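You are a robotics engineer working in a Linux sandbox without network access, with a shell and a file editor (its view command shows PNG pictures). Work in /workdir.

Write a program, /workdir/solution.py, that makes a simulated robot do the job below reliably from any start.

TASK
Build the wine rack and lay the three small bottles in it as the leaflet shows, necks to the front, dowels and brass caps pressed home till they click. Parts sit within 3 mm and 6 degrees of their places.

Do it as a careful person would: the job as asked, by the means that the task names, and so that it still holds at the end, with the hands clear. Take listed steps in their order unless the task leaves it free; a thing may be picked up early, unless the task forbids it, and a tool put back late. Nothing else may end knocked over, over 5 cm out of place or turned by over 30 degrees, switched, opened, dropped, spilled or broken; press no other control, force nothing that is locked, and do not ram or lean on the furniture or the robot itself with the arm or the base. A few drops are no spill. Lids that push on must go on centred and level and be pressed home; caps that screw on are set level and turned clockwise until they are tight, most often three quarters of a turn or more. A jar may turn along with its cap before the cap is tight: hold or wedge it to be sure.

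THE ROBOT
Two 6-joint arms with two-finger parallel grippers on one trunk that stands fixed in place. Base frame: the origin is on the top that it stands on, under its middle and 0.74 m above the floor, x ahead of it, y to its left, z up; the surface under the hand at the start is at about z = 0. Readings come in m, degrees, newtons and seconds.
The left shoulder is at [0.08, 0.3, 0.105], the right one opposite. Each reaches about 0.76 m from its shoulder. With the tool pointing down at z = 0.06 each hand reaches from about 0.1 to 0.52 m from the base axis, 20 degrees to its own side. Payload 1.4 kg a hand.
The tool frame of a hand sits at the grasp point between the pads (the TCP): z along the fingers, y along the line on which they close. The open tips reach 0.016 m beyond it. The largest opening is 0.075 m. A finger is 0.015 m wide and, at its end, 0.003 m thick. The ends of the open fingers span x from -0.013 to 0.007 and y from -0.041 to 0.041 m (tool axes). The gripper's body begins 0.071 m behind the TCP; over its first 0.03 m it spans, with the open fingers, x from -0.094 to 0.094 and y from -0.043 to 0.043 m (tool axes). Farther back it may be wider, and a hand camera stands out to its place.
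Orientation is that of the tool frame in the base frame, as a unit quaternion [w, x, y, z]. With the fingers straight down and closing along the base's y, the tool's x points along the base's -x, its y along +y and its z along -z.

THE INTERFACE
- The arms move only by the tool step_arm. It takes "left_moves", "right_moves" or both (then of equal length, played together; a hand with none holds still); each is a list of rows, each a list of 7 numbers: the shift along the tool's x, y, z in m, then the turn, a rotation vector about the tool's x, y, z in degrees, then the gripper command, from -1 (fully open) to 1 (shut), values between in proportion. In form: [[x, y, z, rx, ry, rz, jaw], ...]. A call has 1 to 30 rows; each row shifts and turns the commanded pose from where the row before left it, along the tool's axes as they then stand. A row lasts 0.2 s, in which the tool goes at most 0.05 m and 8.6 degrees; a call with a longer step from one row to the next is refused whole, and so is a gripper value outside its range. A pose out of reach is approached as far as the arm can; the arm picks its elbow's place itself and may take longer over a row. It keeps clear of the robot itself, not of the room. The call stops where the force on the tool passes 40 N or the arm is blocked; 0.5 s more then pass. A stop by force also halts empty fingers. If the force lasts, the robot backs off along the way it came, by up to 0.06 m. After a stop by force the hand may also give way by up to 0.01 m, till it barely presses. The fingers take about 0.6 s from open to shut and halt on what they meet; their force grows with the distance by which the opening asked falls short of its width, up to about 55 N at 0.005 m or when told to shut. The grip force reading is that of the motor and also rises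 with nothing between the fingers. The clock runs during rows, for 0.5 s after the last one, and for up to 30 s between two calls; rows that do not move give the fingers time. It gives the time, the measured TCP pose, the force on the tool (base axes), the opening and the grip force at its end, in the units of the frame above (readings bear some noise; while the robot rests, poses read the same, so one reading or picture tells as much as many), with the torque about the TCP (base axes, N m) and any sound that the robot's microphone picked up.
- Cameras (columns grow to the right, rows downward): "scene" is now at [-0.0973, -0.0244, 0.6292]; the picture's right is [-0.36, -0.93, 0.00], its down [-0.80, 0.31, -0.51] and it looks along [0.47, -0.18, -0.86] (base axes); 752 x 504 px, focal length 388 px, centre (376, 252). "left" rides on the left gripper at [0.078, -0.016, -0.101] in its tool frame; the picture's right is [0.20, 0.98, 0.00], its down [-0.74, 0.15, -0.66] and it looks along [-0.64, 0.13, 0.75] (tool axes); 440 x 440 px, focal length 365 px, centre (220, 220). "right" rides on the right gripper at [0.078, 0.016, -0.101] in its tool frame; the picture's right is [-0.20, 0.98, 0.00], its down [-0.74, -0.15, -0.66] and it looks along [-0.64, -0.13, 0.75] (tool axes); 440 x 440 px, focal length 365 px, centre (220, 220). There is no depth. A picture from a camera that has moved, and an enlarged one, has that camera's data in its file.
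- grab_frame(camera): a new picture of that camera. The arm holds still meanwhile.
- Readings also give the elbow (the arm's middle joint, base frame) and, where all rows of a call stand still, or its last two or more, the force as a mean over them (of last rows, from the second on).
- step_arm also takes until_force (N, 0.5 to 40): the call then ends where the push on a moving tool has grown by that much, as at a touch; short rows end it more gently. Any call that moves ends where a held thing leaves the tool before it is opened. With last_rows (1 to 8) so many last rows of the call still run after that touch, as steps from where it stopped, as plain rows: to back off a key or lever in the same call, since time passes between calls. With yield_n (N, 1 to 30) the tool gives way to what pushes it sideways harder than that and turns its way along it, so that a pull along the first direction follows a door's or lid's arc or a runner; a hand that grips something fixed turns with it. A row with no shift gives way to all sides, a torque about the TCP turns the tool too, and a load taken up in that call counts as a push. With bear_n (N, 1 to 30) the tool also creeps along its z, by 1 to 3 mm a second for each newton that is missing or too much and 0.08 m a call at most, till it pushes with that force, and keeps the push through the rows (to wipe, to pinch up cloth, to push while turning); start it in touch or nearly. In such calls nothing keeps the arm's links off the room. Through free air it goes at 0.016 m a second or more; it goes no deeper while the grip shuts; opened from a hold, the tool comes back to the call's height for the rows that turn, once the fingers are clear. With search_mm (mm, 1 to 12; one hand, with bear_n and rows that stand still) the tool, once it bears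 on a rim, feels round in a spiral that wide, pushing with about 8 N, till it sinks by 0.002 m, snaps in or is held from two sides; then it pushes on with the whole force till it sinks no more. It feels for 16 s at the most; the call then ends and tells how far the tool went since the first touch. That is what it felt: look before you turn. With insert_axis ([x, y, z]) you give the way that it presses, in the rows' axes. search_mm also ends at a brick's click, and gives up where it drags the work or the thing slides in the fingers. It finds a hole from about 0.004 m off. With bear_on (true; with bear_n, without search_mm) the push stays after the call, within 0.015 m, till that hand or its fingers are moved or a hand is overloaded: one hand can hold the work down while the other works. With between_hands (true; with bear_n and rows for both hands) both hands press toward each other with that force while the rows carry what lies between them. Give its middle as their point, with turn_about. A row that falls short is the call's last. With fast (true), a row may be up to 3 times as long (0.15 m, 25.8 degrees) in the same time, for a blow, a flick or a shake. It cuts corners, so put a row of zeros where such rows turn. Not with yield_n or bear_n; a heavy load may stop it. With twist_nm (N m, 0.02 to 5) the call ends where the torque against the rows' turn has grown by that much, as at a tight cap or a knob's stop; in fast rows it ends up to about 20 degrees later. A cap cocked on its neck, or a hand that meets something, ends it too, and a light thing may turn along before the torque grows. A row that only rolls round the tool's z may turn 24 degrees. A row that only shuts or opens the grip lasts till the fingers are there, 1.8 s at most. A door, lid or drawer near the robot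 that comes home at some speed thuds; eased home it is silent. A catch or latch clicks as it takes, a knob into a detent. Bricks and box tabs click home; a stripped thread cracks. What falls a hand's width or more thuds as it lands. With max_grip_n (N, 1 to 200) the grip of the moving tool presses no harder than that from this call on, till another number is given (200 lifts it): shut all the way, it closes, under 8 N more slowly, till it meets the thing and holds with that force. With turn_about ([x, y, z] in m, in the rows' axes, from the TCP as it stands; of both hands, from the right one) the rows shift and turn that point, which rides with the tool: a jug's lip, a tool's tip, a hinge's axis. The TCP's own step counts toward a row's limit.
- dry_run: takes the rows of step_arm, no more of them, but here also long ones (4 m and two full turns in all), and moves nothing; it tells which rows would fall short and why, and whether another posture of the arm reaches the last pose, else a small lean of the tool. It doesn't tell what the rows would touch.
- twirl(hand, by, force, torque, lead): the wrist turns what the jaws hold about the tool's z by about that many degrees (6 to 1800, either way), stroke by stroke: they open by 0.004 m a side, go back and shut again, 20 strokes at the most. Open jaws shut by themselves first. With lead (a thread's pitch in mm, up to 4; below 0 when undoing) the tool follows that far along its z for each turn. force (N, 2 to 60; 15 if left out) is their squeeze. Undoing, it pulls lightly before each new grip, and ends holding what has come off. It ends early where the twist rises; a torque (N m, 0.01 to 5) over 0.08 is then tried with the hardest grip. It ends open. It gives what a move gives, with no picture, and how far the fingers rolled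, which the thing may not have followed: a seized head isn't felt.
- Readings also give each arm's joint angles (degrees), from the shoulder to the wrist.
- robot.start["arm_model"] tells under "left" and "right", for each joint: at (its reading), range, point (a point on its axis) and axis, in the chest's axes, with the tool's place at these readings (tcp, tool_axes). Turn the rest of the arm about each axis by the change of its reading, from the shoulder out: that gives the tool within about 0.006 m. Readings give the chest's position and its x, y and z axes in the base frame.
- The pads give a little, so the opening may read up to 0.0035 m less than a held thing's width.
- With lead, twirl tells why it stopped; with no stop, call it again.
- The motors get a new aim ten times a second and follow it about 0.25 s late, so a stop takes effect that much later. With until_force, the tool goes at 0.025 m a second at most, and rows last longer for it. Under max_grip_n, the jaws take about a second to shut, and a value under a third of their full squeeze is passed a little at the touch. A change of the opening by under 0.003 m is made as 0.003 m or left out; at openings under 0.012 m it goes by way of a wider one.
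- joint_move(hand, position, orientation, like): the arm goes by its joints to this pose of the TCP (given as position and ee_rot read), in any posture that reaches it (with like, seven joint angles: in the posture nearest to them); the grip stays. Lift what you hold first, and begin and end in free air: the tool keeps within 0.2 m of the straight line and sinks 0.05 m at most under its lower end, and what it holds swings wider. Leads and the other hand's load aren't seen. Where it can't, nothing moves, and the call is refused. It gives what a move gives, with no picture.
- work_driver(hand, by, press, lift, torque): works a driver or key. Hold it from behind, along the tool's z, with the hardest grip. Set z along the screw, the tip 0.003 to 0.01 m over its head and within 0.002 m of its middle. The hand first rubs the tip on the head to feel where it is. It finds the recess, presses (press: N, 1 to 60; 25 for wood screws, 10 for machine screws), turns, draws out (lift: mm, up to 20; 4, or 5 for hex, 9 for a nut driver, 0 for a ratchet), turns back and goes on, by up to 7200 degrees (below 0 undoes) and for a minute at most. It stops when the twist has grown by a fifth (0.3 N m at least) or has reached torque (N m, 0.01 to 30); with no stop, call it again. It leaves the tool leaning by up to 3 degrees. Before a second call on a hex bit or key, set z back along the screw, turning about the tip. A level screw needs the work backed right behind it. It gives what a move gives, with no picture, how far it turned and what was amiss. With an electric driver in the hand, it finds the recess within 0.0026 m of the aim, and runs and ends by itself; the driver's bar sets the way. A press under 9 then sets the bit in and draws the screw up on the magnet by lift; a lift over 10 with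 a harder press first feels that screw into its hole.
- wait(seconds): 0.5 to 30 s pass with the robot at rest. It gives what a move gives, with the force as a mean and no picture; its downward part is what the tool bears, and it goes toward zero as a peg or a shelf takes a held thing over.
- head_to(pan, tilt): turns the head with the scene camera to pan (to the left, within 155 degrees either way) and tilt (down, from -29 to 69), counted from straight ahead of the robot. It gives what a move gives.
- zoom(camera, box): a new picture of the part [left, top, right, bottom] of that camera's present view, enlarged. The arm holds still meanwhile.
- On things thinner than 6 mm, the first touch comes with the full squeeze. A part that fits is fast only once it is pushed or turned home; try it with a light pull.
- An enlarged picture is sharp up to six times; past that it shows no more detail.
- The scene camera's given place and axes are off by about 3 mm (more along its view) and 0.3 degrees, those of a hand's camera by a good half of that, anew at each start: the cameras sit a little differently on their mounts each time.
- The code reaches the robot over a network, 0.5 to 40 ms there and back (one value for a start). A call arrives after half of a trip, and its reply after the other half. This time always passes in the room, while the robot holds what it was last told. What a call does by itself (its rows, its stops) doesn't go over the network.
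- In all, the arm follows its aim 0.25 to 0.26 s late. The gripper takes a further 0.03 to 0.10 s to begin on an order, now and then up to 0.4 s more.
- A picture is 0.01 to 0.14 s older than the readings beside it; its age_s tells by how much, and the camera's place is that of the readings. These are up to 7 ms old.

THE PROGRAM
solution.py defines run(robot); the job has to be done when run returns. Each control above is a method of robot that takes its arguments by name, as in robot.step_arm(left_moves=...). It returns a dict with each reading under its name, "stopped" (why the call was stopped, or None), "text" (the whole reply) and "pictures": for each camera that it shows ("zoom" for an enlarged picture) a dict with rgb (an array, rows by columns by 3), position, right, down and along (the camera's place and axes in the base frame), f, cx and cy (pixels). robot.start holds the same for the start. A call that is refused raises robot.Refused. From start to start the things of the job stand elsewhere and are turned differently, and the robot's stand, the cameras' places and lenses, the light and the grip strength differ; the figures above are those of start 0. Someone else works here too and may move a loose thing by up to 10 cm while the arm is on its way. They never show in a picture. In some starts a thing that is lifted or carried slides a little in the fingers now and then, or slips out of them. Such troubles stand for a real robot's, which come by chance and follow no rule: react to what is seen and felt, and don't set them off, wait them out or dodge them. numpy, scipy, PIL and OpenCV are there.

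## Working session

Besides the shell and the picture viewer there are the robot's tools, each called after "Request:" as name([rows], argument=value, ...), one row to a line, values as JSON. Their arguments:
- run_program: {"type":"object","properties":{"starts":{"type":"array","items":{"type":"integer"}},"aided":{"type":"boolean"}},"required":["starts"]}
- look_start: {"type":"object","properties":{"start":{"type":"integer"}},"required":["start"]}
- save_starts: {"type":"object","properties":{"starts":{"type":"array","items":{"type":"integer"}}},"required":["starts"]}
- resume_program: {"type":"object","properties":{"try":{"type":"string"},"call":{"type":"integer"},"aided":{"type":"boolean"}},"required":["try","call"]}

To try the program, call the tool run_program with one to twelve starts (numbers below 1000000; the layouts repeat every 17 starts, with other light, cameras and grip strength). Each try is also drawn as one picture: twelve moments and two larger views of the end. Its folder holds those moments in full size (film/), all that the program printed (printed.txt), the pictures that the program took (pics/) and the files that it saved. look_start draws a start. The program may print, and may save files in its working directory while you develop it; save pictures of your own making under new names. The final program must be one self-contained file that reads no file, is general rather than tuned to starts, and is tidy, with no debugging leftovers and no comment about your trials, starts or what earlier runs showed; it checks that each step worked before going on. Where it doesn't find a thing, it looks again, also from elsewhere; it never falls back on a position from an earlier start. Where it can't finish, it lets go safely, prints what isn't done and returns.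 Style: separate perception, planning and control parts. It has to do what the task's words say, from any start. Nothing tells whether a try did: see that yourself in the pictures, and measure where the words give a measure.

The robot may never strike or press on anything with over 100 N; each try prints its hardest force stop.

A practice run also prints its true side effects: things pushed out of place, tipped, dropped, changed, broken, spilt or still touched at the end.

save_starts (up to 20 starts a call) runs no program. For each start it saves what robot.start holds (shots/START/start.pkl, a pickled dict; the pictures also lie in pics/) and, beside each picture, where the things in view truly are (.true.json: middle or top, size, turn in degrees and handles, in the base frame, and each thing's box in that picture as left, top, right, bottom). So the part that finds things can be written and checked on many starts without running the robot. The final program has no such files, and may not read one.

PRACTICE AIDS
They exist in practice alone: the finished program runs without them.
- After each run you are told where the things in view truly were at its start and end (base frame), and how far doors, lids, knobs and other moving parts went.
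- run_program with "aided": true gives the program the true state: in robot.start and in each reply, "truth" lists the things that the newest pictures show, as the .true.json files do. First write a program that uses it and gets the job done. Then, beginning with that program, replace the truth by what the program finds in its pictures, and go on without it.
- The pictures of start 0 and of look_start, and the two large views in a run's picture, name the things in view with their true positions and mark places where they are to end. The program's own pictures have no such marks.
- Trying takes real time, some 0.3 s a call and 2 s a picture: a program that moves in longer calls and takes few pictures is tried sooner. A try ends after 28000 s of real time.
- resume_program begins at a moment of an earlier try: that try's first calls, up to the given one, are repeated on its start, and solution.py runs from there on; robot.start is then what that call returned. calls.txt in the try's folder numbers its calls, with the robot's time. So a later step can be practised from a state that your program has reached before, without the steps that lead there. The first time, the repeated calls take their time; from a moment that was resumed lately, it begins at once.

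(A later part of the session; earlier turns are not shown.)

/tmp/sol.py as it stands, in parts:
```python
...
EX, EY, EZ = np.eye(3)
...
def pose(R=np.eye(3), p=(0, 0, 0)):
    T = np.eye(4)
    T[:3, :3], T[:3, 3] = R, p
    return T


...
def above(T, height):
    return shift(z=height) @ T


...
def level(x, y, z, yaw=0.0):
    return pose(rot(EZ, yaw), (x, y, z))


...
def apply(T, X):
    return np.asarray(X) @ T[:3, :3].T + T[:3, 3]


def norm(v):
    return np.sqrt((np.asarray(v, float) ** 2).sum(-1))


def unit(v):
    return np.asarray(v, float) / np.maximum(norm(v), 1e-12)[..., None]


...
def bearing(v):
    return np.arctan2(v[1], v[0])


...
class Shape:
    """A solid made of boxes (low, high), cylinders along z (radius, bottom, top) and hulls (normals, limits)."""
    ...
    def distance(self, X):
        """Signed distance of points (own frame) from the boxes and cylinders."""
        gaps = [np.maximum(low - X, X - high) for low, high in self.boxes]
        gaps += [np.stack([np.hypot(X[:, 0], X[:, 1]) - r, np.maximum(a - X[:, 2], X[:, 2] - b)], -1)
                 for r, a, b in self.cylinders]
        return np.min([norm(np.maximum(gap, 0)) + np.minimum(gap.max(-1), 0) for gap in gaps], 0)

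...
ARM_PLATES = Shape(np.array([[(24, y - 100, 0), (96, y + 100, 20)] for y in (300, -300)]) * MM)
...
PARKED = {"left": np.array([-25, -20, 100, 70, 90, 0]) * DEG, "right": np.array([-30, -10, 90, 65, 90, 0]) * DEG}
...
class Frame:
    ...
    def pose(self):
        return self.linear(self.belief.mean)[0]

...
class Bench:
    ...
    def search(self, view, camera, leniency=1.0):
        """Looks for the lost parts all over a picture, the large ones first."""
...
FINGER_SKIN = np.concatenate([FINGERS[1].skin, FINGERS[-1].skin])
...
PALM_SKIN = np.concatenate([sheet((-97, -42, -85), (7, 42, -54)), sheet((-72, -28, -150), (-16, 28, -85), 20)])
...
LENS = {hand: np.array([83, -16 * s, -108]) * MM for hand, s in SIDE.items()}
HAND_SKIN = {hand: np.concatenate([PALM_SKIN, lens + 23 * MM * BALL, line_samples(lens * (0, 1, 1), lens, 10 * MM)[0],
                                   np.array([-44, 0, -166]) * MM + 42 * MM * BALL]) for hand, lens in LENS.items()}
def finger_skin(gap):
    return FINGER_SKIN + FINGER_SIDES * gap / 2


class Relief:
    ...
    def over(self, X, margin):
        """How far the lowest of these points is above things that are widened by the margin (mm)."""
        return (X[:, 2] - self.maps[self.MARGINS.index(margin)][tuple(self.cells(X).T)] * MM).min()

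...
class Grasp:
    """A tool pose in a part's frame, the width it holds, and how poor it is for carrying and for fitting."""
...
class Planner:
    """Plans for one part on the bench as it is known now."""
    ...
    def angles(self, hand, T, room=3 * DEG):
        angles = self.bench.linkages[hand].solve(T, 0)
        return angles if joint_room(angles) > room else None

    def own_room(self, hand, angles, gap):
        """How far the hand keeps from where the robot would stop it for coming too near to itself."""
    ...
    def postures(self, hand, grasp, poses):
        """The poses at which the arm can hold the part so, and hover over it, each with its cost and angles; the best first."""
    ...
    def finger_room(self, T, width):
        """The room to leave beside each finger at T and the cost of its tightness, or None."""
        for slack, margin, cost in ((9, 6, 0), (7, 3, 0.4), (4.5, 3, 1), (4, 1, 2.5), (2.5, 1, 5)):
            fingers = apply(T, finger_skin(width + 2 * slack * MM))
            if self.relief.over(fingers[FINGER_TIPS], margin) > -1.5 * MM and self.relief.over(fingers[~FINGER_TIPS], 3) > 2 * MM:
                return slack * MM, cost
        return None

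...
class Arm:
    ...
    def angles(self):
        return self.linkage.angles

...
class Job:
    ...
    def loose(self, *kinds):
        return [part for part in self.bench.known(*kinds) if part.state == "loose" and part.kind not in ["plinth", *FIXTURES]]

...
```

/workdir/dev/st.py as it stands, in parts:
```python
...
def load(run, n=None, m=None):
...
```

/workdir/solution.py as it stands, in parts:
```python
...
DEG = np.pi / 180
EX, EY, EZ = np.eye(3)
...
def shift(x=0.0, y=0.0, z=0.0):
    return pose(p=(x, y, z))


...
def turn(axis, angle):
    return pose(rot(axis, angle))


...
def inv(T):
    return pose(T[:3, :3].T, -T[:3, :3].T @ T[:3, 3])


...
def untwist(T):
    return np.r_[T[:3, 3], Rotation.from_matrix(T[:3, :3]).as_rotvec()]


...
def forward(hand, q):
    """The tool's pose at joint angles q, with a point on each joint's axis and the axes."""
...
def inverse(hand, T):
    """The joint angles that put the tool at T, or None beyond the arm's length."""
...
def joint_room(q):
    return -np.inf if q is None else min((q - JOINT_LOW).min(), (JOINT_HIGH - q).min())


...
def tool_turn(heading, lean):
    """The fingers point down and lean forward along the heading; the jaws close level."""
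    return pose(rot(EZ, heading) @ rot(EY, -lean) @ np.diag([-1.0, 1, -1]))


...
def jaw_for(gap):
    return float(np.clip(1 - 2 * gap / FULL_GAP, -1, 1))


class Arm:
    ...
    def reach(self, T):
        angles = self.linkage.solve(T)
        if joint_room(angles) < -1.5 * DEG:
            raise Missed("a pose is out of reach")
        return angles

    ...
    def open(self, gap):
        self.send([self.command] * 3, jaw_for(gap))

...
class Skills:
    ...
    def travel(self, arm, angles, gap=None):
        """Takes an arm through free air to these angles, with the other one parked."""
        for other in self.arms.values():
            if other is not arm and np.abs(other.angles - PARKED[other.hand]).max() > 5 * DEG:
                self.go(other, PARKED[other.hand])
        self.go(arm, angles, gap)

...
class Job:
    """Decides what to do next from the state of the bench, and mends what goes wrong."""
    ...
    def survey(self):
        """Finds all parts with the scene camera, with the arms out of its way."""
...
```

View /workdir/pics/m.png

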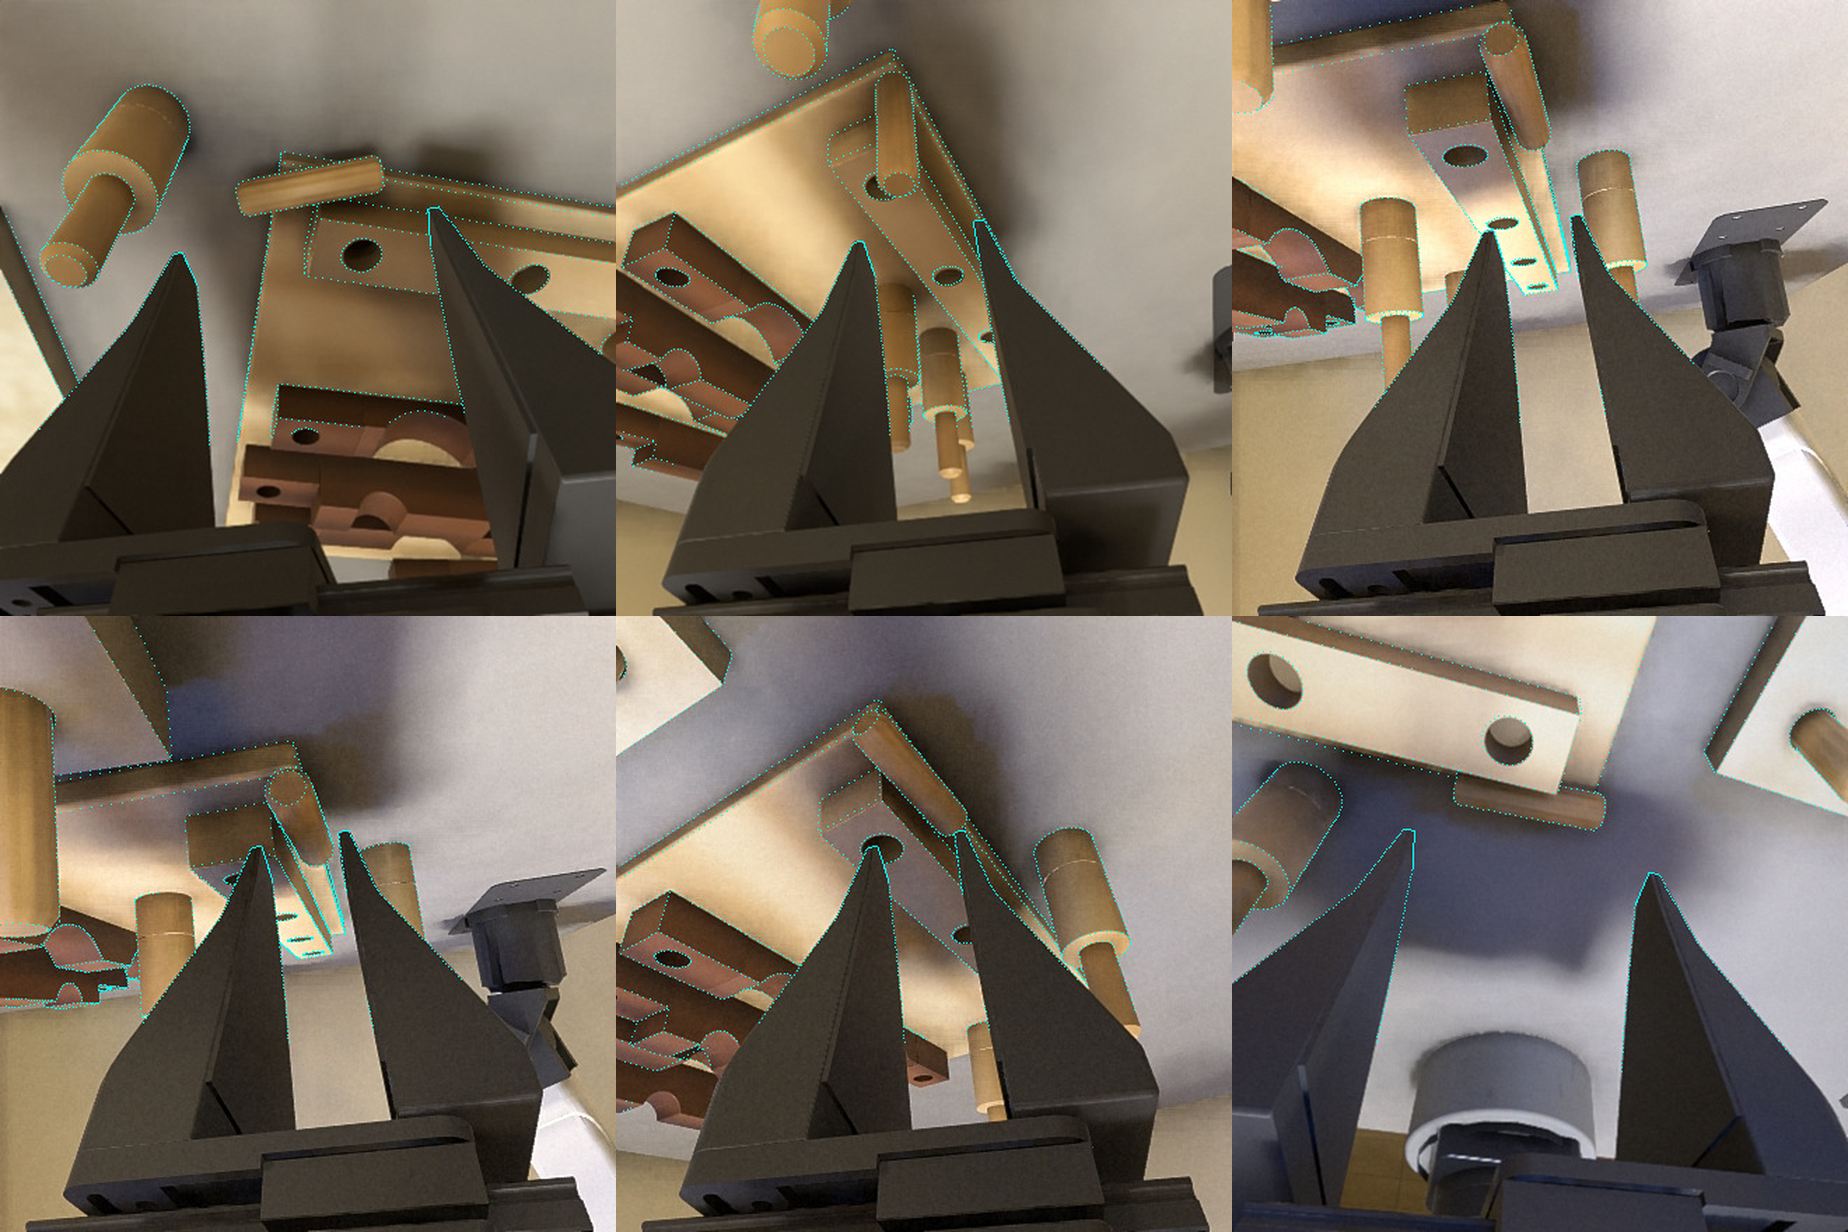

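```bash
cd /workdir && cp -r src src_bak7 && cat dev/x_dry.py; cat dev/lib.py; sed -n 95,181p src/20_models.py
```

```text
import pickle
def run(robot):
    job = Job(robot); job.survey(); rng = np.random.default_rng(0); out = []
    def ask(arm, T):
        q = inverse(arm.hand, T)
        if joint_room(q) < 1 * DEG or q[2] < 22 * DEG: return 0
        step = untwist(inv(forward(arm.hand, arm.command)[0]) @ T)
        try: text = robot.dry_run(**{arm.hand + '_moves': [[*step[:3], *step[3:] / DEG, 0.0]]})['text']
        except robot.Refused as e: text = 'REFUSED ' + str(e)
        out.append((arm.hand, q, text)); return 1
    arm = job.arms['right']
    job.skills.travel(arm, arm.reach(shift(0.2, 0.12, 0.16) @ tool_turn(75 * DEG, 40 * DEG)))
    n = 0
    while n < 220:
        n += ask(arm, shift(rng.uniform(0.09, 0.2), rng.uniform(0.16, 0.31), rng.uniform(0.01, 0.08)) @ tool_turn(rng.uniform(50, 130) * DEG, rng.uniform(25, 60) * DEG))
    arm = job.arms['left']
    job.skills.travel(arm, arm.reach(shift(0.2, 0.15, 0.14) @ tool_turn(-60 * DEG, 0)))
    n = 0
    while n < 330:
        r, a = rng.uniform(0.07, 0.18), rng.uniform(-85, -15) * DEG
        n += ask(arm, shift(0.06 + r * np.cos(a), 0.3 + r * np.sin(a), rng.uniform(0.01, 0.08)) @ tool_turn(a + rng.uniform(-100, 100) * DEG, rng.uniform(-35, 30) * DEG))
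    pickle.dump(out, open('dry.pkl', 'wb'))
    print(len(out))
import glob as _g, os as _o
_o.environ.setdefault('OMP_NUM_THREADS','1')
for _f in sorted(_g.glob('/workdir/src/[1-8]*.py')): exec(compile(open(_f).read(),_f,'exec'))
from meas import *
np.set_printoptions(precision=4,suppress=True,linewidth=170)
def Tof(r,h):
    q=r[h+'_ee_rot'];return pose(Rotation.from_quat([*q[1:],q[0]]).as_matrix(),r[h+'_position'])
def overlay(view,C,items,k=1,covers=()):
    im=cv2.resize(view.rgb,None,fx=k,fy=k,interpolation=cv2.INTER_CUBIC) if k!=1 else view.rgb.copy()
    Ms=[(s,inv(C)@T,0.) for s,T in items];cv=[(s,inv(C)@T,g) for s,T,g in covers]
    for i,(s,M,_) in enumerate(Ms):
        X,D,W=visible_edges(view,s,M,Ms[:i]+Ms[i+1:]+cv,spacing=4/k)
        for u in project_edges(view,M,X,D)[0]:
            u=np.round((u+.5)*k-.5).astype(int);im[u[1],u[0]]=(0,255,255)
    return im
         **{kind: ("bottle board", [shift(135 * MM, y * MM, 43 * MM) @ turn(EY, -np.pi / 2) for y in (-80, 0, 80)]) for kind in BOTTLES}}

# Colours against the table's (log brightness, red over green, green over blue), their spreads, and where they show (mm)
WOOD = (-0.15, 0.16, 0.33), (0.6, 0.11, 0.18)
CAPSULE = [(0, 0, z) for z in (162, 171, 180)]
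LOOKS = {
    "leaflet": ((0.3, 0.01, 0.06), (0.3, 0.08, 0.13), [(0, y, z) for y in (-185, -40, 40, 185) for z in (20, 50)]),
    "parts board": (*WOOD, [(x, y, 9) for x in (-140, -95, -50) for y in (-115, -60, 0, 60, 115)]),
    "bottle board": (*WOOD, [(x, y, 9) for x in (-140, -95, -50) for y in (-115, -60, 0, 60, 115)]),
    "plinth": ((0.33, 0.01, 0.06), (0.22, 0.08, 0.13), [(x, y, 16) for x in (-105, 0, 105) for y in (-45, 0, 45)]),
    **{kind: ((-0.9, 0.3, 0.2), (0.65, 0.15, 0.22), [(x, 0, 9) for x in (-102, -65, 0, 65, 102)]) for kind in RAILS},
    "rose": ((0, 0.37, -0.13), (0.5, 0.15, 0.15), CAPSULE),
    "chardonnay": ((-0.14, 0.12, 1.0), (0.5, 0.12, 0.35), CAPSULE),
    "merlot": ((-0.85, 1.05, -0.13), (0.7, 0.35, 0.25), CAPSULE),
    "cap": ((-0.7, 0.25, 1.0), (0.9, 0.22, 0.45), [(0, 0, z) for z in (2, 7, 12)]),
    "post": (*WOOD, [(0, 0, z) for z in (8, 25, 45, 75)]),
    "dowel": (*WOOD, [(0, 0, z) for z in (8, 24, 40)]),
}
BOTTLE_WEIGHT = 3.0
DRAG, DRAG_RADIUS = 8.0, 0.125
WORK_AREA = np.array([(-0.04, -0.66), (0.56, 0.46)])

SIDE = {"left": 1.0, "right": -1.0}
JOINT_LOW = np.array([-148, -88, 2, -88, 2, -118]) * DEG
JOINT_HIGH = np.array([173, 118, 175, 88, 178, 118]) * DEG
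FINGER_SECTIONS = [(15.7, -5.85, 6.05, 0.1, 2.8), (-11.4, -29.4, 6.3, 0.8, 7.45), (-40, -51.4, 6.4, 2.7, 19.2),
                   (-48, -68, 6.5, 3, 25), (-56, -97, 6.5, 3, 26)]
FINGERS = {1: Loft(FINGER_SECTIONS, 2), -1: Loft([(z, a, b, -d, -c) for z, a, b, c, d in FINGER_SECTIONS], 2)}
PALM = Shape(np.array([[(-97, -42, -85), (7, 42, -54)], [(-72, -28, -140), (-16, 28, -85)]]) * MM)
HAND_CAMERA = Shape(np.array([[(68, -27, -124), (98, 27, -92)], [(-16, -20, -124), (80, 20, -110)]]) * MM)
ARM_PLATES = Shape(np.array([[(24, y - 100, 0), (96, y + 100, 20)] for y in (300, -300)]) * MM)
FULL_GAP = 75 * MM

# Joint angles in which an arm waits, and the right one's way from there out of the scene camera's sight
PARKED = {"left": np.array([-25, -20, 100, 70, 90, 0]) * DEG, "right": np.array([-30, -10, 90, 65, 90, 0]) * DEG}
ASIDE = list(np.array([[-95, 0, 80, 60, 90, 0], [-95, 50, 30, 70, 90, 0]]) * DEG)


def forward(hand, q):
    """The tool's pose at joint angles q, with a point on each joint's axis and the axes."""
    s = SIDE[hand]
    points = np.array([(60, 300, 64), (80, 300, 105), (80, 300, 369), (325, 300, 429), (325, 300, 355), (325, 300, 319.7)])
    points = points * [MM, s * MM, MM]
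    axes = np.array([-s * EZ, EY, EY, EY, s * EX, s * EZ])
    T = np.eye(4)
    for j, angle in enumerate(q - np.array([0, 0, 90, 90, 90, 0]) * DEG):
        R = rot(axes[j], angle)
        T = T @ pose(R, points[j] - R @ points[j])
        points[j], axes[j] = apply(T, points[j]), T[:3, :3] @ axes[j]
    return T @ pose(np.diag([-1.0, 1, -1]), (0.281, 0.3 * s, 0.1887)), points, axes


def inverse(hand, T):
    """The joint angles that put the tool at T, or None beyond the arm's length."""
    s = SIDE[hand]
    wrist = T[:3, 3] - 0.1663 * T[:3, 2] - 0.044 * T[:3, 0] - (0.06, 0.3 * s, 0.105)
    azimuth = bearing(wrist)
    R = rot(EZ, -azimuth) @ T[:3, :3]
    roll, pitch = np.arcsin(np.clip(R[1, 2], -1, 1)), np.arctan2(-R[0, 2], -R[2, 2])
    spin = bearing(-(rot(EY, pitch) @ rot(EX, roll)).T @ R[:, 0])
    r, h = np.hypot(wrist[0], wrist[1]) - 0.02 + 0.074 * np.sin(pitch), wrist[2] + 0.074 * np.cos(pitch)
    upper, fore = 0.264, np.hypot(0.245, 0.06)
    c = (r * r + h * h - upper ** 2 - fore ** 2) / (2 * upper * fore)
    if abs(c) > 1:
        return None
    bend = np.arccos(c)
    shoulder = np.arctan2(r, h) - np.arctan2(fore * np.sin(bend), upper + fore * np.cos(bend))
    elbow = bend + np.arctan2(0.06, 0.245)
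    return np.array([-s * azimuth, shoulder, elbow, pitch + np.pi - shoulder - elbow, np.pi / 2 + s * roll, s * spin])


def joint_room(q):
    return -np.inf if q is None else min((q - JOINT_LOW).min(), (JOINT_HIGH - q).min())


def weight_torques(hand, q):
    T, points, axes = forward(hand, q)
    centres = np.array([points[0], points[1:3].mean(0), points[2:4].mean(0), points[4], points[5], apply(T, (-0.035, 0, -0.095))])
    weights = 9.81 * np.array([0, 1.2, 1.0, 0.45, 0.35, 0.6])
    return np.array([np.cross(weights[j:] @ (centres[j:] - points[j]), -EZ) @ axes[j] for j in range(6)])


def tool_turn(heading, lean):
    """The fingers point down and lean forward along the heading; the jaws close level."""
    return pose(rot(EZ, heading) @ rot(EY, -lean) @ np.diag([-1.0, 1, -1]))
```

```bash
cd /workdir && cat > dev/x_dry2.py <<'E'

import pickle
def run(robot):
    job = Job(robot); job.survey(); rng = np.random.default_rng(1); out = []
    def ask(arm, T, gap):
        q = inverse(arm.hand, T)
        if joint_room(q) < 1 * DEG or q[2] < 22 * DEG: return 0
        A = forward(arm.hand, arm.command)[0]; step = untwist(inv(A) @ T)
        try: text = robot.dry_run(**{arm.hand + '_moves': [[*step[:3], *step[3:] / DEG, jaw_for(gap)]]})['text']
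        except robot.Refused as e: text = 'REFUSED ' + str(e)
        out.append((arm.hand, q, text, gap, A, arm.gap)); return 1
    arm = job.arms['left']
    job.skills.travel(arm, arm.reach(shift(0.15, 0.1, 0.15) @ tool_turn(-60 * DEG, 0)), 0.066)
    q0 = np.array([82, -24, 146, 49.6, 102, 68]) * DEG
    for j, d in product(range(6), (-12, -6, -3, 0, 3, 6, 12)):
        ask(arm, forward('left', q0 + np.eye(6)[j] * d * DEG)[0], 0.066)
    ask(arm, forward('left', q0)[0], 0.01)
    for gap in (0.066, 0.025):
        arm.open(gap); n = 0
        while n < 250:
            x, y = rng.uniform(0.05, 0.15), rng.uniform(0.04, 0.2); a = np.arctan2(y - .3, x - .06)
            n += ask(arm, shift(x, y, rng.uniform(0.012, 0.07)) @ tool_turn(a + rng.uniform(-110, 110) * DEG, rng.uniform(-20, 30) * DEG) @ turn(EX, rng.uniform(-20, 20) * DEG), gap)
    arm = job.arms['right']
    job.skills.travel(arm, arm.reach(shift(0.17, 0.05, 0.15) @ tool_turn(75 * DEG, 20 * DEG)), 0.025)
    n = 0
    while n < 300:
        x, y = rng.uniform(0.05, 0.15), rng.uniform(-0.1, 0.26); a = np.arctan2(y + .3, x - .06)
        n += ask(arm, shift(x, y, rng.uniform(0.012, 0.07)) @ tool_turn(a + rng.uniform(-110, 110) * DEG, rng.uniform(-20, 45) * DEG) @ turn(EX, rng.uniform(-20, 20) * DEG), 0.025)
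    pickle.dump(out, open('dry.pkl', 'wb'))
    print(len(out))
E
cat src/[1-9]*.py dev/x_dry2.py > solution.py
```

```text
(no output)
```

Request:
run_program(starts=[148], aided=true)

```text
start 148: the program ran to its end; ended at 81 s after 869 calls; force stops 0; side effects: none; picture: runs/024_start148/film.png
truly, at the start (base frame, m): limestone plinth middle [0.279, -0.15, 0.008], turned -27.0 degrees; rack post middle [0.213, 0.218, 0.051], turned -90.0 degrees; rack post middle [0.195, 0.139, 0.051], turned -104.0 degrees; rack post middle [0.213, 0.094, 0.051], turned -90.0 degrees; rack post middle [0.213, 0.032, 0.051], turned -90.0 degrees; two bottle back rail middle [0.263, 0.125, 0.019], turned -90.0 degrees; two bottle neck rail middle [0.311, 0.125, 0.025], turned -90.0 degrees; one bottle back rail middle [0.359, 0.125, 0.019], turned -90.0 degrees; one bottle neck rail middle [0.409, 0.188, 0.025], turned 92.0 degrees; small merlot bottle middle [0.307, -0.421, 0.043], turned -88.0 degrees; small rose bottle middle [0.31, -0.501, 0.043], turned -88.0 degrees; small chardonnay bottle middle [0.305, -0.341, 0.043], turned -88.0 degrees; beech dowel middle [0.162, 0.218, 0.035], turned -90.0 degrees; beech dowel middle [0.09, 0.148, 0.006], turned 168.0 degrees; beech dowel middle [0.162, 0.094, 0.035], turned -90.0 degrees; brass post cap middle [0.137, -0.446, 0.02], turned 133.0 degrees
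truly, at the end (base frame, m): limestone plinth middle [0.279, -0.15, 0.008], turned -27.0 degrees; rack post middle [0.213, 0.218, 0.051], turned -90.0 degrees; rack post middle [0.195, 0.139, 0.051], turned -104.0 degrees; rack post middle [0.213, 0.094, 0.051], turned -90.0 degrees; rack post middle [0.213, 0.032, 0.051], turned -90.0 degrees; two bottle back rail middle [0.263, 0.125, 0.019], turned -90.0 degrees; two bottle neck rail middle [0.311, 0.125, 0.025], turned -90.0 degrees; one bottle back rail middle [0.359, 0.125, 0.019], turned -90.0 degrees; one bottle neck rail middle [0.409, 0.188, 0.025], turned 92.0 degrees; small chardonnay bottle middle [0.305, -0.341, 0.043], turned -88.0 degrees; beech dowel middle [0.162, 0.218, 0.035], turned -90.0 degrees; beech dowel middle [0.09, 0.148, 0.006], turned 168.0 degrees; beech dowel middle [0.162, 0.094, 0.035], turned -90.0 degrees; brass post cap middle [0.137, -0.446, 0.02], turned 133.0 degrees; beech dowel middle [0.162, 0.032, 0.035], turned -90.0 degrees; brass post cap middle [0.158, -0.519, 0.02], turned -88.0 degrees
843
```

```bash
cd /workdir && python - <<'E'
import pickle,re,numpy as np
np.set_printoptions(precision=0,suppress=True,linewidth=200)
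D=pickle.load(open('runs/024_start148/dry.pkl','rb'))
for j in range(6):
    print('J',j+1,[('ok' if 'every' in d[2] else re.search(r'short by ([\d.]+)',d[2]).group(1)) for d in D[7*j:7*j+7]])
print(D[42][2])
E
```

```text
J 1 ['ok', 'ok', 'ok', 'ok', 'ok', 'ok', 'ok']
J 2 ['ok', 'ok', 'ok', 'ok', 'ok', '0.008', '0.018']
J 3 ['ok', 'ok', 'ok', 'ok', '0.016', '0.032', '0.063']
J 4 ['ok', 'ok', 'ok', 'ok', '0.007', '0.016', '0.033']
J 5 ['ok', 'ok', 'ok', 'ok', 'ok', 'ok', 'ok']
J 6 ['ok', 'ok', 'ok', 'ok', 'ok', 'ok', 'ok']
every row is in reach
```

```bash
cd /workdir/dev && cat > q6.py <<'E'
from lib import *
from scipy.optimize import minimize
D=pickle.load(open('/workdir/runs/024_start148/dry.pkl','rb'))
D+=[(*d,0.0375,None,0.075) for d in pickle.load(open('/workdir/runs/020_start107/dry.pkl','rb'))]
Y=np.array(['every' not in d[2] for d in D]);other=np.array(['other arm' in d[2] for d in D])
np.set_printoptions(precision=0)
def dseg(X,a,b):
    s=np.clip((X-a)@(b-a)/norm(b-a)**2,0,1); return norm(X-a-s[:,None]*(b-a)).min()*1e3
def feats(d,gap):
    h,q=d[:2];T,P,_=forward(h,q);Q=forward('left',PARKED['left'])[1]
    F=finger_skin(gap);f={}
    for k,X in (('tip',F[FINGER_SKIN[:,2]>-.012]),('fing',F[FINGER_SKIN[:,2]<=-.012]),('palm',PALM_SKIN),('cam',LENS[h][None])):
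        X=apply(T,X)
        f[k+'_plate']=ARM_PLATES.distance(X).min()*1e3
        f[k+'_trunk']=np.hypot(X[:,0],X[:,1]).min()*1e3
        f[k+'_foot']=Shape(cylinders=[(.05,0,.02)]).distance(X).min()*1e3
        f[k+'_up']=dseg(X,P[1],P[2])
        f[k+'_col']=dseg(X,np.array([.06,.3,0]),np.array([.06,.3,.064])) if h=='left' else 999
        f[k+'_ocol']=dseg(X,np.array([.06,.3,0]),np.array([.06,.3,.064])) if h=='right' else 999
        f[k+'_oup']=dseg(X,Q[1],Q[2]) if h=='right' else 999
    f['arm_trunk']=min(np.hypot(*X[:2]) for a,b in zip(P[2:5],P[3:6]) for X in np.linspace(a,b,8))*1e3
    f['q3']=(175-q[2]/DEG)*4
    return f
for name,g in (('row',lambda d:d[3]),('now',lambda d:d[5]),('full',lambda d:.075)):
    F=[feats(d,g(d)) for d in D];K=list(F[0]);V=np.array([[f[k] for k in K] for f in F])
    x=np.array([np.percentile(V[~Y,i],.5) for i in range(len(K))]);x0=x.copy()
    for w in (4,2,1): x=minimize(lambda x:np.logaddexp(0,(V-x).min(1)/w*(2*Y-1)).sum()+((x-x0)**2).sum()/800,x).x
    d=(V-x).min(1);who=(V-x).argmin(1)
    print(name,'err',((d<0)!=Y).sum(),len(Y),Y.sum(),' '.join('%s %.0f(%d)'%(k,x[i],((who==i)&(d<0)).sum()) for i,k in enumerate(K) if ((who==i)&(d<0)).sum()),'\n missed',np.round(np.sort(d[(d>0)&Y])),'\n false',np.round(np.sort(d[(d<0)&~Y])))
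    if name=='full':
      for i in np.flatnonzero((d>12)&Y)[:30]: print(D[i][0],D[i][1]/DEG,forward(*D[i][:2])[0][:3,3]*1e3,K[who[i]],round(d[i]),D[i][2][40:130])
E
python q6.py
```

```text
row err 116 1393 580 tip_plate 17(87) tip_trunk 53(24) tip_foot 8(1) tip_up 64(1) tip_ocol 82(18) tip_oup 72(6) fing_plate 23(22) fing_trunk 20(13) fing_foot 22(16) fing_up 62(73) fing_ocol 85(80) fing_oup 54(4) palm_plate 34(2) palm_trunk 19(36) palm_foot 26(5) palm_up 50(7) palm_col 75(16) palm_ocol 81(2) palm_oup 54(18) cam_plate 55(2) cam_trunk 41(28) cam_foot 55(11) cam_up 62(86) cam_col 85(19) arm_trunk 18(3) 
 missed [ 0.  0.  0.  1.  1.  1.  1.  1.  1.  1.  1.  1.  1.  1.  1.  1.  2.  2.  2.  2.  2.  2.  2.  3.  3.  3.  3.  3.  4.  4.  5.  5.  5.  5.  5.  6.  6.  7.  7.  8.  8.  8.
  9.  9.  9.  9. 10. 10. 10. 11. 11. 14. 14. 16. 18. 18. 21. 23.] 
 false [-22. -19. -17. -16. -16. -15. -14. -14. -13. -13. -12. -12. -12. -10. -10.  -9.  -8.  -8.  -8.  -8.  -6.  -6.  -6.  -6.  -6.  -5.  -5.  -5.  -5.  -4.  -4.  -4.  -4.
  -3.  -3.  -3.  -3.  -3.  -2.  -2.  -2.  -2.  -2.  -2.  -2.  -2.  -2.  -1.  -1.  -1.  -1.  -1.  -1.  -1.  -0.  -0.  -0.  -0.]
now err 116 1393 580 tip_plate 15(103) tip_trunk 53(24) tip_foot 7(1) tip_up 69(21) tip_ocol 70(43) tip_oup 55(2) fing_plate 19(9) fing_trunk 20(13) fing_foot 22(16) fing_up 46(26) fing_col 65(22) fing_ocol 62(7) fing_oup 43(11) palm_plate 35(2) palm_trunk 19(36) palm_foot 26(5) palm_up 50(18) palm_col 78(11) palm_ocol 83(31) palm_oup 53(26) cam_plate 55(2) cam_trunk 41(28) cam_foot 56(12) cam_up 62(90) cam_col 85(19) arm_trunk 18(3) q3 76(1) 
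 missed [ 0.  0.  0.  0.  1.  1.  1.  1.  1.  1.  1.  1.  1.  1.  2.  2.  2.  2.  2.  3.  3.  3.  3.  3.  3.  3.  3.  3.  4.  4.  5.  5.  6.  6.  6.  7.  7.  7.  8.  8.  8.  9.
 10. 10. 10. 10. 10. 12. 13. 14. 14. 16. 16. 17. 18. 18. 23.] 
 false [-22. -19. -16. -15. -14. -13. -13. -13. -12. -12. -10. -10. -10. -10.  -9.  -8.  -7.  -7.  -7.  -6.  -6.  -6.  -5.  -5.  -5.  -4.  -4.  -4.  -4.  -4.  -4.  -3.  -3.
  -3.  -3.  -3.  -3.  -3.  -3.  -2.  -2.  -2.  -2.  -2.  -1.  -1.  -1.  -1.  -1.  -1.  -1.  -1.  -1.  -1.  -0.  -0.  -0.  -0.  -0.]
full err 127 1393 580 tip_plate 9(83) tip_trunk 35(9) tip_up 72(40) tip_ocol 71(46) tip_oup 57(1) fing_trunk 16(33) fing_foot 8(4) fing_up 38(4) fing_col 67(52) fing_ocol 63(8) fing_oup 48(40) palm_plate 34(2) palm_trunk 19(40) palm_foot 27(5) palm_up 46(10) palm_col 74(6) palm_ocol 83(21) palm_oup 51(13) cam_plate 55(2) cam_trunk 42(30) cam_foot 57(13) cam_up 62(95) cam_col 85(17) arm_trunk 22(4) q3 77(1) 
 missed [ 0.  0.  0.  0.  0.  0.  0.  1.  1.  1.  1.  1.  1.  1.  1.  2.  2.  2.  2.  2.  3.  3.  3.  3.  3.  3.  3.  3.  4.  4.  4.  4.  4.  5.  5.  5.  6.  6.  6.  6.  7.  7.
  7.  7.  8.  8.  9.  9.  9.  9.  9.  9.  9.  9.  9. 10. 12. 13. 13. 14. 14. 19. 22. 22.] 
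 false [-23. -20. -18. -16. -14. -14. -14. -13. -13. -12. -12. -12. -12. -11. -10.  -9.  -9.  -9.  -9.  -9.  -9.  -8.  -8.  -8.  -7.  -7.  -7.  -5.  -5.  -5.  -5.  -5.  -4.
  -4.  -4.  -4.  -4.  -4.  -4.  -4.  -3.  -3.  -3.  -3.  -3.  -2.  -2.  -2.  -2.  -2.  -1.  -1.  -1.  -1.  -1.  -1.  -0.  -0.  -0.  -0.  -0.  -0.  -0.]
left [ 79.   3. 125.  76.  93.  33.] [ 69. 171.  60.] tip_up 19 : the arm would meet the robot's body; short by 0.006 m and 1.0 degrees; no clear posture 
right [ 95.  29.  84.  68. 116.  81.] [59. 84. 50.] arm_trunk 13 1: the arm would meet the robot's body; short by 0.076 m and 32.0 degrees; another posture
right [ 89.   6. 115.  48. 114.  99.] [95. 43. 58.] cam_trunk 22 1: the arm would meet the robot's body; short by 0.052 m and 37.0 degrees; another posture
right [ 86.  39.  76.  78. 100.  57.] [76. 55. 30.] cam_trunk 13 1: the arm would meet the robot's body; short by 0.044 m and 16.0 degrees; another posture
right [ 82.  20. 107.   9.  76. -14.] [ 93. 179.  57.] tip_plate 22 1: the arm would meet the robot's body; short by 0.008 m and 1.0 degrees; no clear posture
right [ 82.  20. 113.  -8.  79.  -8.] [106. 202.  61.] tip_ocol 14 1: the arm would meet the robot's body; short by 0.021 m and 3.0 degrees; no clear posture
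left [ 96. -28. 139.  69.  85. -87.] [ 73. 154.  65.] tip_up 14 : the arm would meet the robot's body; short by 0.018 m and 16.0 degrees; no clear posture
```

```bash
cd /workdir/dev && cat > why3.py <<'E'
import sys,numpy as np,st
from itertools import product
m,job=st.load(sys.argv[1],int(sys.argv[2]));b=job.bench
np.set_printoptions(precision=0,suppress=True,linewidth=200)
MM,DEG=m.MM,m.DEG
part=[p for p in job.loose('dowel') if p.toppled][0]
pl=m.Planner(b,part);pl.kind='low back rail'
along=part.pose[:3,2];out=[]
for hand,z,yaw,off,roll,lean in product(m.SIDE,(6,42),(0,180),(0,20,-20,40,-40),(0,12,-12),(-30,-15,0,15,30,45)):
    P=m.level(*m.apply(part.pose,(0,0,z*MM))[:2],.0059,m.bearing(along)+yaw*DEG)@m.turn(m.EX,roll*DEG)@m.turn(m.EZ,off*DEG)
    g=m.Grasp(m.shift(z=.0048)@m.tool_turn(0,lean*DEG)@m.shift(-6*MM*np.sign(lean),0,-15.7*MM),2,0)
    for cost,_,ang in pl.postures(hand,g,[P]):
        T=P@g.tool;body=pl.relief.over(m.apply(T,m.HAND_SKIN[hand]),6)
        if body<.003: continue
        own=min(pl.own_room(hand,pl.angles(hand,m.above(T,h),0),.007) for h in (0,.045))
        out.append((own*1e3,hand,z,yaw,off,roll,lean,round(cost,1),round(body*1e3),pl.finger_room(T,.002),ang/DEG))
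for o in sorted(out,key=lambda o:-o[0])[:14]: print('%.0f'%o[0],*o[1:])
for o in sorted([o for o in out if abs(o[4])<30],key=lambda o:-o[0])[:8]: print('  %.0f'%o[0],*o[1:])
for o in sorted([o for o in out if abs(o[4])<10],key=lambda o:-o[0])[:5]: print('    %.0f'%o[0],*o[1:])
E
python why3.py 023_start141 178; echo; python why3.py 023_start148 133
```

```text
6 left 6 180 0 -12 -15 1.9 20 (0.0045000000000000005, 1) [ 61.  -5. 138.  64.  89. -29.]
4 left 6 0 -40 12 30 3.1 42 (0.004, 2.5) [ 60. -22. 145.  71. 110. 112.]
3 left 6 0 -40 12 -15 1.7 22 None [  9. -12. 148.  63.  78.  60.]
3 left 6 180 0 -12 0 1.9 47 (0.0045000000000000005, 1) [ 53. -18. 144.  60.  82. -36.]
2 left 6 0 -40 12 0 1.8 46 None [ 23. -22. 148.  64.  88.  74.]
2 left 6 0 -40 12 15 2.0 47 None [ 40. -26. 147.  66.  99.  91.]
2 left 6 180 -20 -12 -15 1.8 30 (0.004, 2.5) [ 68. -11. 141.  63.  91. -42.]
1 left 6 180 -20 -12 0 1.9 47 (0.0045000000000000005, 1) [ 56. -21. 145.  62.  81. -52.]
-1 left 6 180 -20 -12 -30 1.8 15 (0.0045000000000000005, 1) [ 77.   3. 136.  66.  97. -33.]
-1 left 6 180 -40 -12 -15 1.7 44 (0.004, 2.5) [ 74. -19. 145.  63.  92. -55.]
-2 left 6 180 -40 -12 0 1.8 48 (0.004, 2.5) [ 59. -26. 147.  64.  81. -70.]
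-2 left 6 180 -40 -12 30 3.3 38 (0.004, 2.5) [  21.  -17.  146.   73.   60. -112.]
-3 left 6 180 -40 -12 15 2.1 44 (0.007, 0.4) [ 40. -26. 147.  67.  69. -88.]
-3 left 6 180 -20 0 -15 1.1 41 (0.007, 0.4) [ 79. -15. 144.  61.  99. -28.]
  6 left 6 180 0 -12 -15 1.9 20 (0.0045000000000000005, 1) [ 61.  -5. 138.  64.  89. -29.]
  3 left 6 180 0 -12 0 1.9 47 (0.0045000000000000005, 1) [ 53. -18. 144.  60.  82. -36.]
  2 left 6 180 -20 -12 -15 1.8 30 (0.004, 2.5) [ 68. -11. 141.  63.  91. -42.]
  1 left 6 180 -20 -12 0 1.9 47 (0.0045000000000000005, 1) [ 56. -21. 145.  62.  81. -52.]
  -1 left 6 180 -20 -12 -30 1.8 15 (0.0045000000000000005, 1) [ 77.   3. 136.  66.  97. -33.]
  -3 left 6 180 -20 0 -15 1.1 41 (0.007, 0.4) [ 79. -15. 144.  61.  99. -28.]
  -4 left 6 180 0 -12 15 2.0 45 (0.0045000000000000005, 1) [ 40. -30. 148.  59.  72. -46.]
  -4 left 6 180 -20 0 -30 1.0 26 (0.007, 0.4) [ 86.   3. 138.  64. 104. -20.]
    6 left 6 180 0 -12 -15 1.9 20 (0.0045000000000000005, 1) [ 61.  -5. 138.  64.  89. -29.]
    3 left 6 180 0 -12 0 1.9 47 (0.0045000000000000005, 1) [ 53. -18. 144.  60.  82. -36.]
    -4 left 6 180 0 -12 15 2.0 45 (0.0045000000000000005, 1) [ 40. -30. 148.  59.  72. -46.]
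    -4 right 6 0 0 12 45 2.0 22 (0.0045000000000000005, 1) [78. 31. 97.  4. 75. -2.]
    -7 left 42 180 0 -12 -15 2.1 20 (0.0045000000000000005, 1) [ 54. -12. 144.  65.  91. -35.]

39 right 6 0 40 12 30 1.1 18 (0.009000000000000001, 0) [ 77.  24. 102.  29.  60. -33.]
31 right 6 0 20 12 30 1.2 34 (0.009000000000000001, 0) [ 79.  21. 106.  23.  70. -12.]
30 right 6 0 40 0 30 0.5 37 (0.009000000000000001, 0) [ 83.  23. 100.  32.  73. -33.]
28 right 6 0 40 0 45 0.6 5 (0.009000000000000001, 0) [ 78.  16. 117.  10.  63. -31.]
28 left 42 180 -20 -12 15 1.8 43 (0.009000000000000001, 0) [ 68. -23. 144.  53.  68. -54.]
27 left 6 180 40 -12 15 1.1 52 (0.009000000000000001, 0) [ 73. -17. 141.  44.  82.  12.]
26 left 42 180 -40 -12 15 1.7 6 (0.009000000000000001, 0) [ 68. -21. 143.  57.  65. -75.]
25 right 6 0 20 12 15 1.2 52 (0.009000000000000001, 0) [ 81.  33.  84.  48.  74. -15.]
24 left 6 180 40 -12 0 1.1 37 (0.009000000000000001, 0) [ 72.  -1. 131.  53.  79.   8.]
23 left 42 180 40 0 -15 0.8 30 (0.009000000000000001, 0) [ 74.  -0. 132.  60.  87.  10.]
23 left 6 180 40 -12 -15 1.1 9 (0.009000000000000001, 0) [ 71.  14. 121.  64.  78.   4.]
22 left 42 180 40 -12 -15 1.3 10 (0.009000000000000001, 0) [ 67.   8. 128.  63.  79.  -0.]
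22 left 42 180 40 12 -30 1.3 18 (0.009000000000000001, 0) [ 78.  10. 126.  65.  91.  18.]
22 right 6 0 40 12 15 1.1 43 (0.009000000000000001, 0) [ 81.  34.  83.  51.  69. -35.]
  31 right 6 0 20 12 30 1.2 34 (0.009000000000000001, 0) [ 79.  21. 106.  23.  70. -12.]
  28 left 42 180 -20 -12 15 1.8 43 (0.009000000000000001, 0) [ 68. -23. 144.  53.  68. -54.]
  25 right 6 0 20 12 15 1.2 52 (0.009000000000000001, 0) [ 81.  33.  84.  48.  74. -15.]
  21 right 6 0 20 0 30 0.4 58 (0.009000000000000001, 0) [ 85.  21. 104.  26.  83. -13.]
  20 left 6 180 -20 -12 30 1.7 26 (0.009000000000000001, 0) [ 61. -24. 147.  44.  55. -56.]
  18 right 6 0 20 12 45 1.2 13 (0.009000000000000001, 0) [ 77.  14. 125.  -4.  67.  -7.]
  17 right 6 0 20 0 15 0.4 78 (0.009000000000000001, 0) [ 86.  34.  81.  50.  87. -13.]
  13 left 42 180 -20 0 15 0.9 58 (0.009000000000000001, 0) [ 81. -31. 148.  49.  80. -41.]
    8 right 6 0 0 12 15 1.3 52 (0.009000000000000001, 0) [81. 33. 84. 48. 79.  5.]
    6 right 42 0 0 12 30 1.5 48 (0.009000000000000001, 0) [81. 28. 96. 26. 81.  8.]
    4 left 42 180 0 -12 0 1.7 46 (0.009000000000000001, 0) [ 75. -10. 137.  55.  79. -29.]
    -0 right 6 0 0 12 0 2.0 46 (0.009000000000000001, 0) [81. 50. 57. 74. 78.  1.]
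    -1 left 6 180 0 -12 30 1.6 36 (0.009000000000000001, 0) [ 65. -31. 151.  38.  64. -30.]
```

```bash
cd /workdir/dev && cat > q7.py <<'E'
from lib import *
from scipy.optimize import minimize
D=pickle.load(open('/workdir/runs/024_start148/dry.pkl','rb'))
D+=[(*d,0.0375,None,0.075) for d in pickle.load(open('/workdir/runs/020_start107/dry.pkl','rb'))]
print(len(D),sum('another' in d[2] for d in D))
D=[d for d in D if 'another' not in d[2]]
Y=np.array(['every' not in d[2] for d in D]);oth=np.array(['other arm' in d[2] for d in D])
np.set_printoptions(precision=0)
FK=[forward(*d[:2]) for d in D];T=np.array([f[0] for f in FK]);P=np.array([f[1] for f in FK])*1e3;left=np.array([d[0]=='left' for d in D])
Q=forward('left',PARKED['left'])[1]*1e3
PL=np.where(left[:,None,None],P,Q[None])   # the left arm's joints
N=len(D)
def tp(v): return np.einsum('nij,nkj->nki',T[:,:3,:3],np.broadcast_to(v,(N,)+np.shape(v)[-2:]))+T[:,None,:3,3]*1e3
def dseg(X,a,b):
    a=np.broadcast_to(a,(N,3))[:,None];b=np.broadcast_to(b,(N,3))[:,None]
    s=np.clip(((X-a)*(b-a)).sum(-1)/((b-a)**2).sum(-1),0,1); return norm(X-a-s[...,None]*(b-a))
def dbox(X,c,h):
    g=np.abs(X-c)-h;return norm(np.maximum(g,0))+np.minimum(g.max(-1),0)
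G=np.array([d[5] for d in D])*1e3;G2=np.array([d[3] for d in D])*1e3
spec=dict(gw=(.5,.5),t_x=(0,10),t_y=(2,8),t_z=(10,10),t_r=(5,8), m_x=(-10,15),m_y=(5,10),m_z=(-15,15),m_r=(15,10), u_x0=(-60,25),u_x1=(-5,15),u_y=(14,10),u_z=(-45,12),u_r=(12,10),
 p_x0=(-82,20),p_x1=(-8,15),p_y=(27,15),p_z=(-70,12),p_r=(15,10), c_x=(83,12),c_y=(16,10),c_z=(-108,12),c_r=(22,10), o_r=(30,10),
 b_x=(36,12),b_y=(100,12),b_z=(20,15),b_r=(12,12), col_r=(48,15),col_z=(50,30), sh_r=(45,15),sh_w=(10,15), up_r=(42,12), tr_r=(25,15),tr_x=(0,10),ft_r=(50,15),ft_z=(15,15),ft_m=(10,10))
names=list(spec);x0=np.array([spec[k][0] for k in names],float);sd=np.array([spec[k][1] for k in names],float)
def terms(x):
    p=type('p',(),dict(zip(names,x)));g=(p.gw*G+(1-p.gw)*G2)/2
    S=[];R=[]
    for s in (1,-1):
        t=np.array([p.t_x,s*p.t_y,p.t_z]);m=np.array([p.m_x,s*p.m_y,p.m_z])
        V=np.array([t,(t+m)/2,m,*np.linspace((p.u_x0,s*p.u_y,p.u_z),(p.u_x1,s*p.u_y,p.u_z),3)])
        S.append(V[None]+s*g[:,None,None]*EY);R+=[p.t_r,(p.t_r+p.m_r)/2,p.m_r]+[p.u_r]*3
    V=np.array([(a,b,p.p_z) for a in np.linspace(p.p_x0,p.p_x1,3) for b in (-p.p_y,0,p.p_y)]+[(-44,0,z) for z in (-100,-130,-166)]);R+=[p.p_r]*9+[p.o_r]*3
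    S.append(np.broadcast_to(V,(N,)+V.shape));S.append(np.c_[np.full(N,p.c_x),np.where(left,-p.c_y,p.c_y),np.full(N,p.c_z)][:,None]);R+=[p.c_r]
    X=tp(np.concatenate(S,1));R=np.array(R)
    side=np.cross(unit((PL[:,1]-PL[:,0])*(1,1,0)),EZ)
    rad=np.hypot(X[...,0]-p.tr_x,X[...,1]);gf=np.stack([rad-p.ft_r,X[...,2]-p.ft_z],-1)
    o=dict(plate=dbox(X,np.array([60,300,-50]),np.array([p.b_x,p.b_y,50+p.b_z]))-p.b_r,col=dseg(X,np.array([60,300,0.]),np.array([60,300,p.col_z]))-p.col_r,
      sh=dseg(X,PL[:,1]-p.sh_w*side,PL[:,1]+p.sh_w*side)-p.sh_r,up=dseg(X,PL[:,1],PL[:,2])-p.up_r,rup=dseg(X,P[:,1],P[:,2])-p.up_r,trunk=rad-p.tr_r,foot=norm(np.maximum(gf,0))+np.minimum(gf.max(-1),0)-p.ft_m)
    return np.stack([v-R for v in o.values()],1),list(o)
def loss(z,w):
    d=terms(x0+z*sd)[0].reshape(N,-1);d=-w*.5*np.log(np.exp(-np.clip(d,-100,200)/(w*.5)).sum(1)); return np.logaddexp(0,d/w*(2*Y-1)).sum()+(z**2).sum()*.5
z=x0*0
for w in (5,2.5,1.2): z=minimize(loss,z,args=(w,),method='L-BFGS-B',options=dict(maxiter=45,eps=.01)).x
x=x0+z*sd;t,K=terms(x);d=t.min((1,2));who=t.min(2).argmin(1);sp=t.min(1).argmin(1)
print(' '.join('%s %.*f'%(k,1 if k=='gw' else 0,v) for k,v in zip(names,x)));print('err',((d<0)!=Y).sum(),N,{k:int(((who==i)&(d<0)).sum()) for i,k in enumerate(K)})
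print(' missed',np.sort(d[(d>0)&Y]),'\n false',np.sort(d[(d<0)&~Y]))
for i in np.flatnonzero(((d<0)!=Y)&(abs(d)>6))[:25]: print(D[i][0],D[i][1]/DEG,T[i,:3,3]*1e3,Y[i],K[who[i]],sp[i],round(d[i]))
E
time python q7.py
```

```text
1393 15
gw 1.0 t_x -1 t_y 0 t_z 16 t_r 11 m_x -8 m_y 1 m_z -19 m_r 23 u_x0 -75 u_x1 -3 u_y 10 u_z -48 u_r 21 p_x0 -106 p_x1 4 p_y 63 p_z -86 p_r 4 c_x 78 c_y 19 c_z -127 c_r 29 o_r 31 b_x 18 b_y 88 b_z 40 b_r 17 col_r 38 col_z 50 sh_r 33 sh_w 10 up_r 39 tr_r 11 tr_x -11 ft_r 22 ft_z 41 ft_m 32
err 60 1378 {'plate': 198, 'col': 4, 'sh': 39, 'up': 199, 'rup': 2, 'trunk': 50, 'foot': 73}
 missed [0. 1. 1. 1. 1. 1. 1. 1. 1. 1. 1. 1. 1. 2. 2. 2. 2. 2. 2. 2. 3. 3. 3. 4. 4. 7. 7. 8. 8. 9.] 
 false [-14. -14.  -7.  -5.  -5.  -4.  -4.  -4.  -3.  -3.  -3.  -2.  -2.  -2.  -2.  -2.  -1.  -1.  -1.  -1.  -1.  -1.  -1.  -1.  -1.  -0.  -0.  -0.  -0.  -0.]
left [ 86.  -2. 126.  52.  89.   3.] [70. 79. 41.] True foot 9 7
left [ 88.   3. 120.  60.  92. -45.] [106.  74.  48.] True foot 9 8
left [ 75.  11. 113.  68.  80.  67.] [59. 44. 57.] False trunk 24 -14
right [ 97.   1. 119.  41. 113.  15.] [76. 10. 67.] False trunk 20 -7
right [ 78. -33. 153.  29.  89.  -7.] [106. -98.  30.] False rup 24 -14
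right [ 90.  23.  94.  38. 119.  30.] [123. 129.  63.] True trunk 24 9
right [ 84.  22.  96.  48. 117.  43.] [146.  83.  55.] True trunk 24 7
right [ 90.  42.  69.  52. 126.  86.] [123. 212.  43.] True plate 2 8
real	2m18.954s
user	2m5.957s
sys	0m12.390s
```

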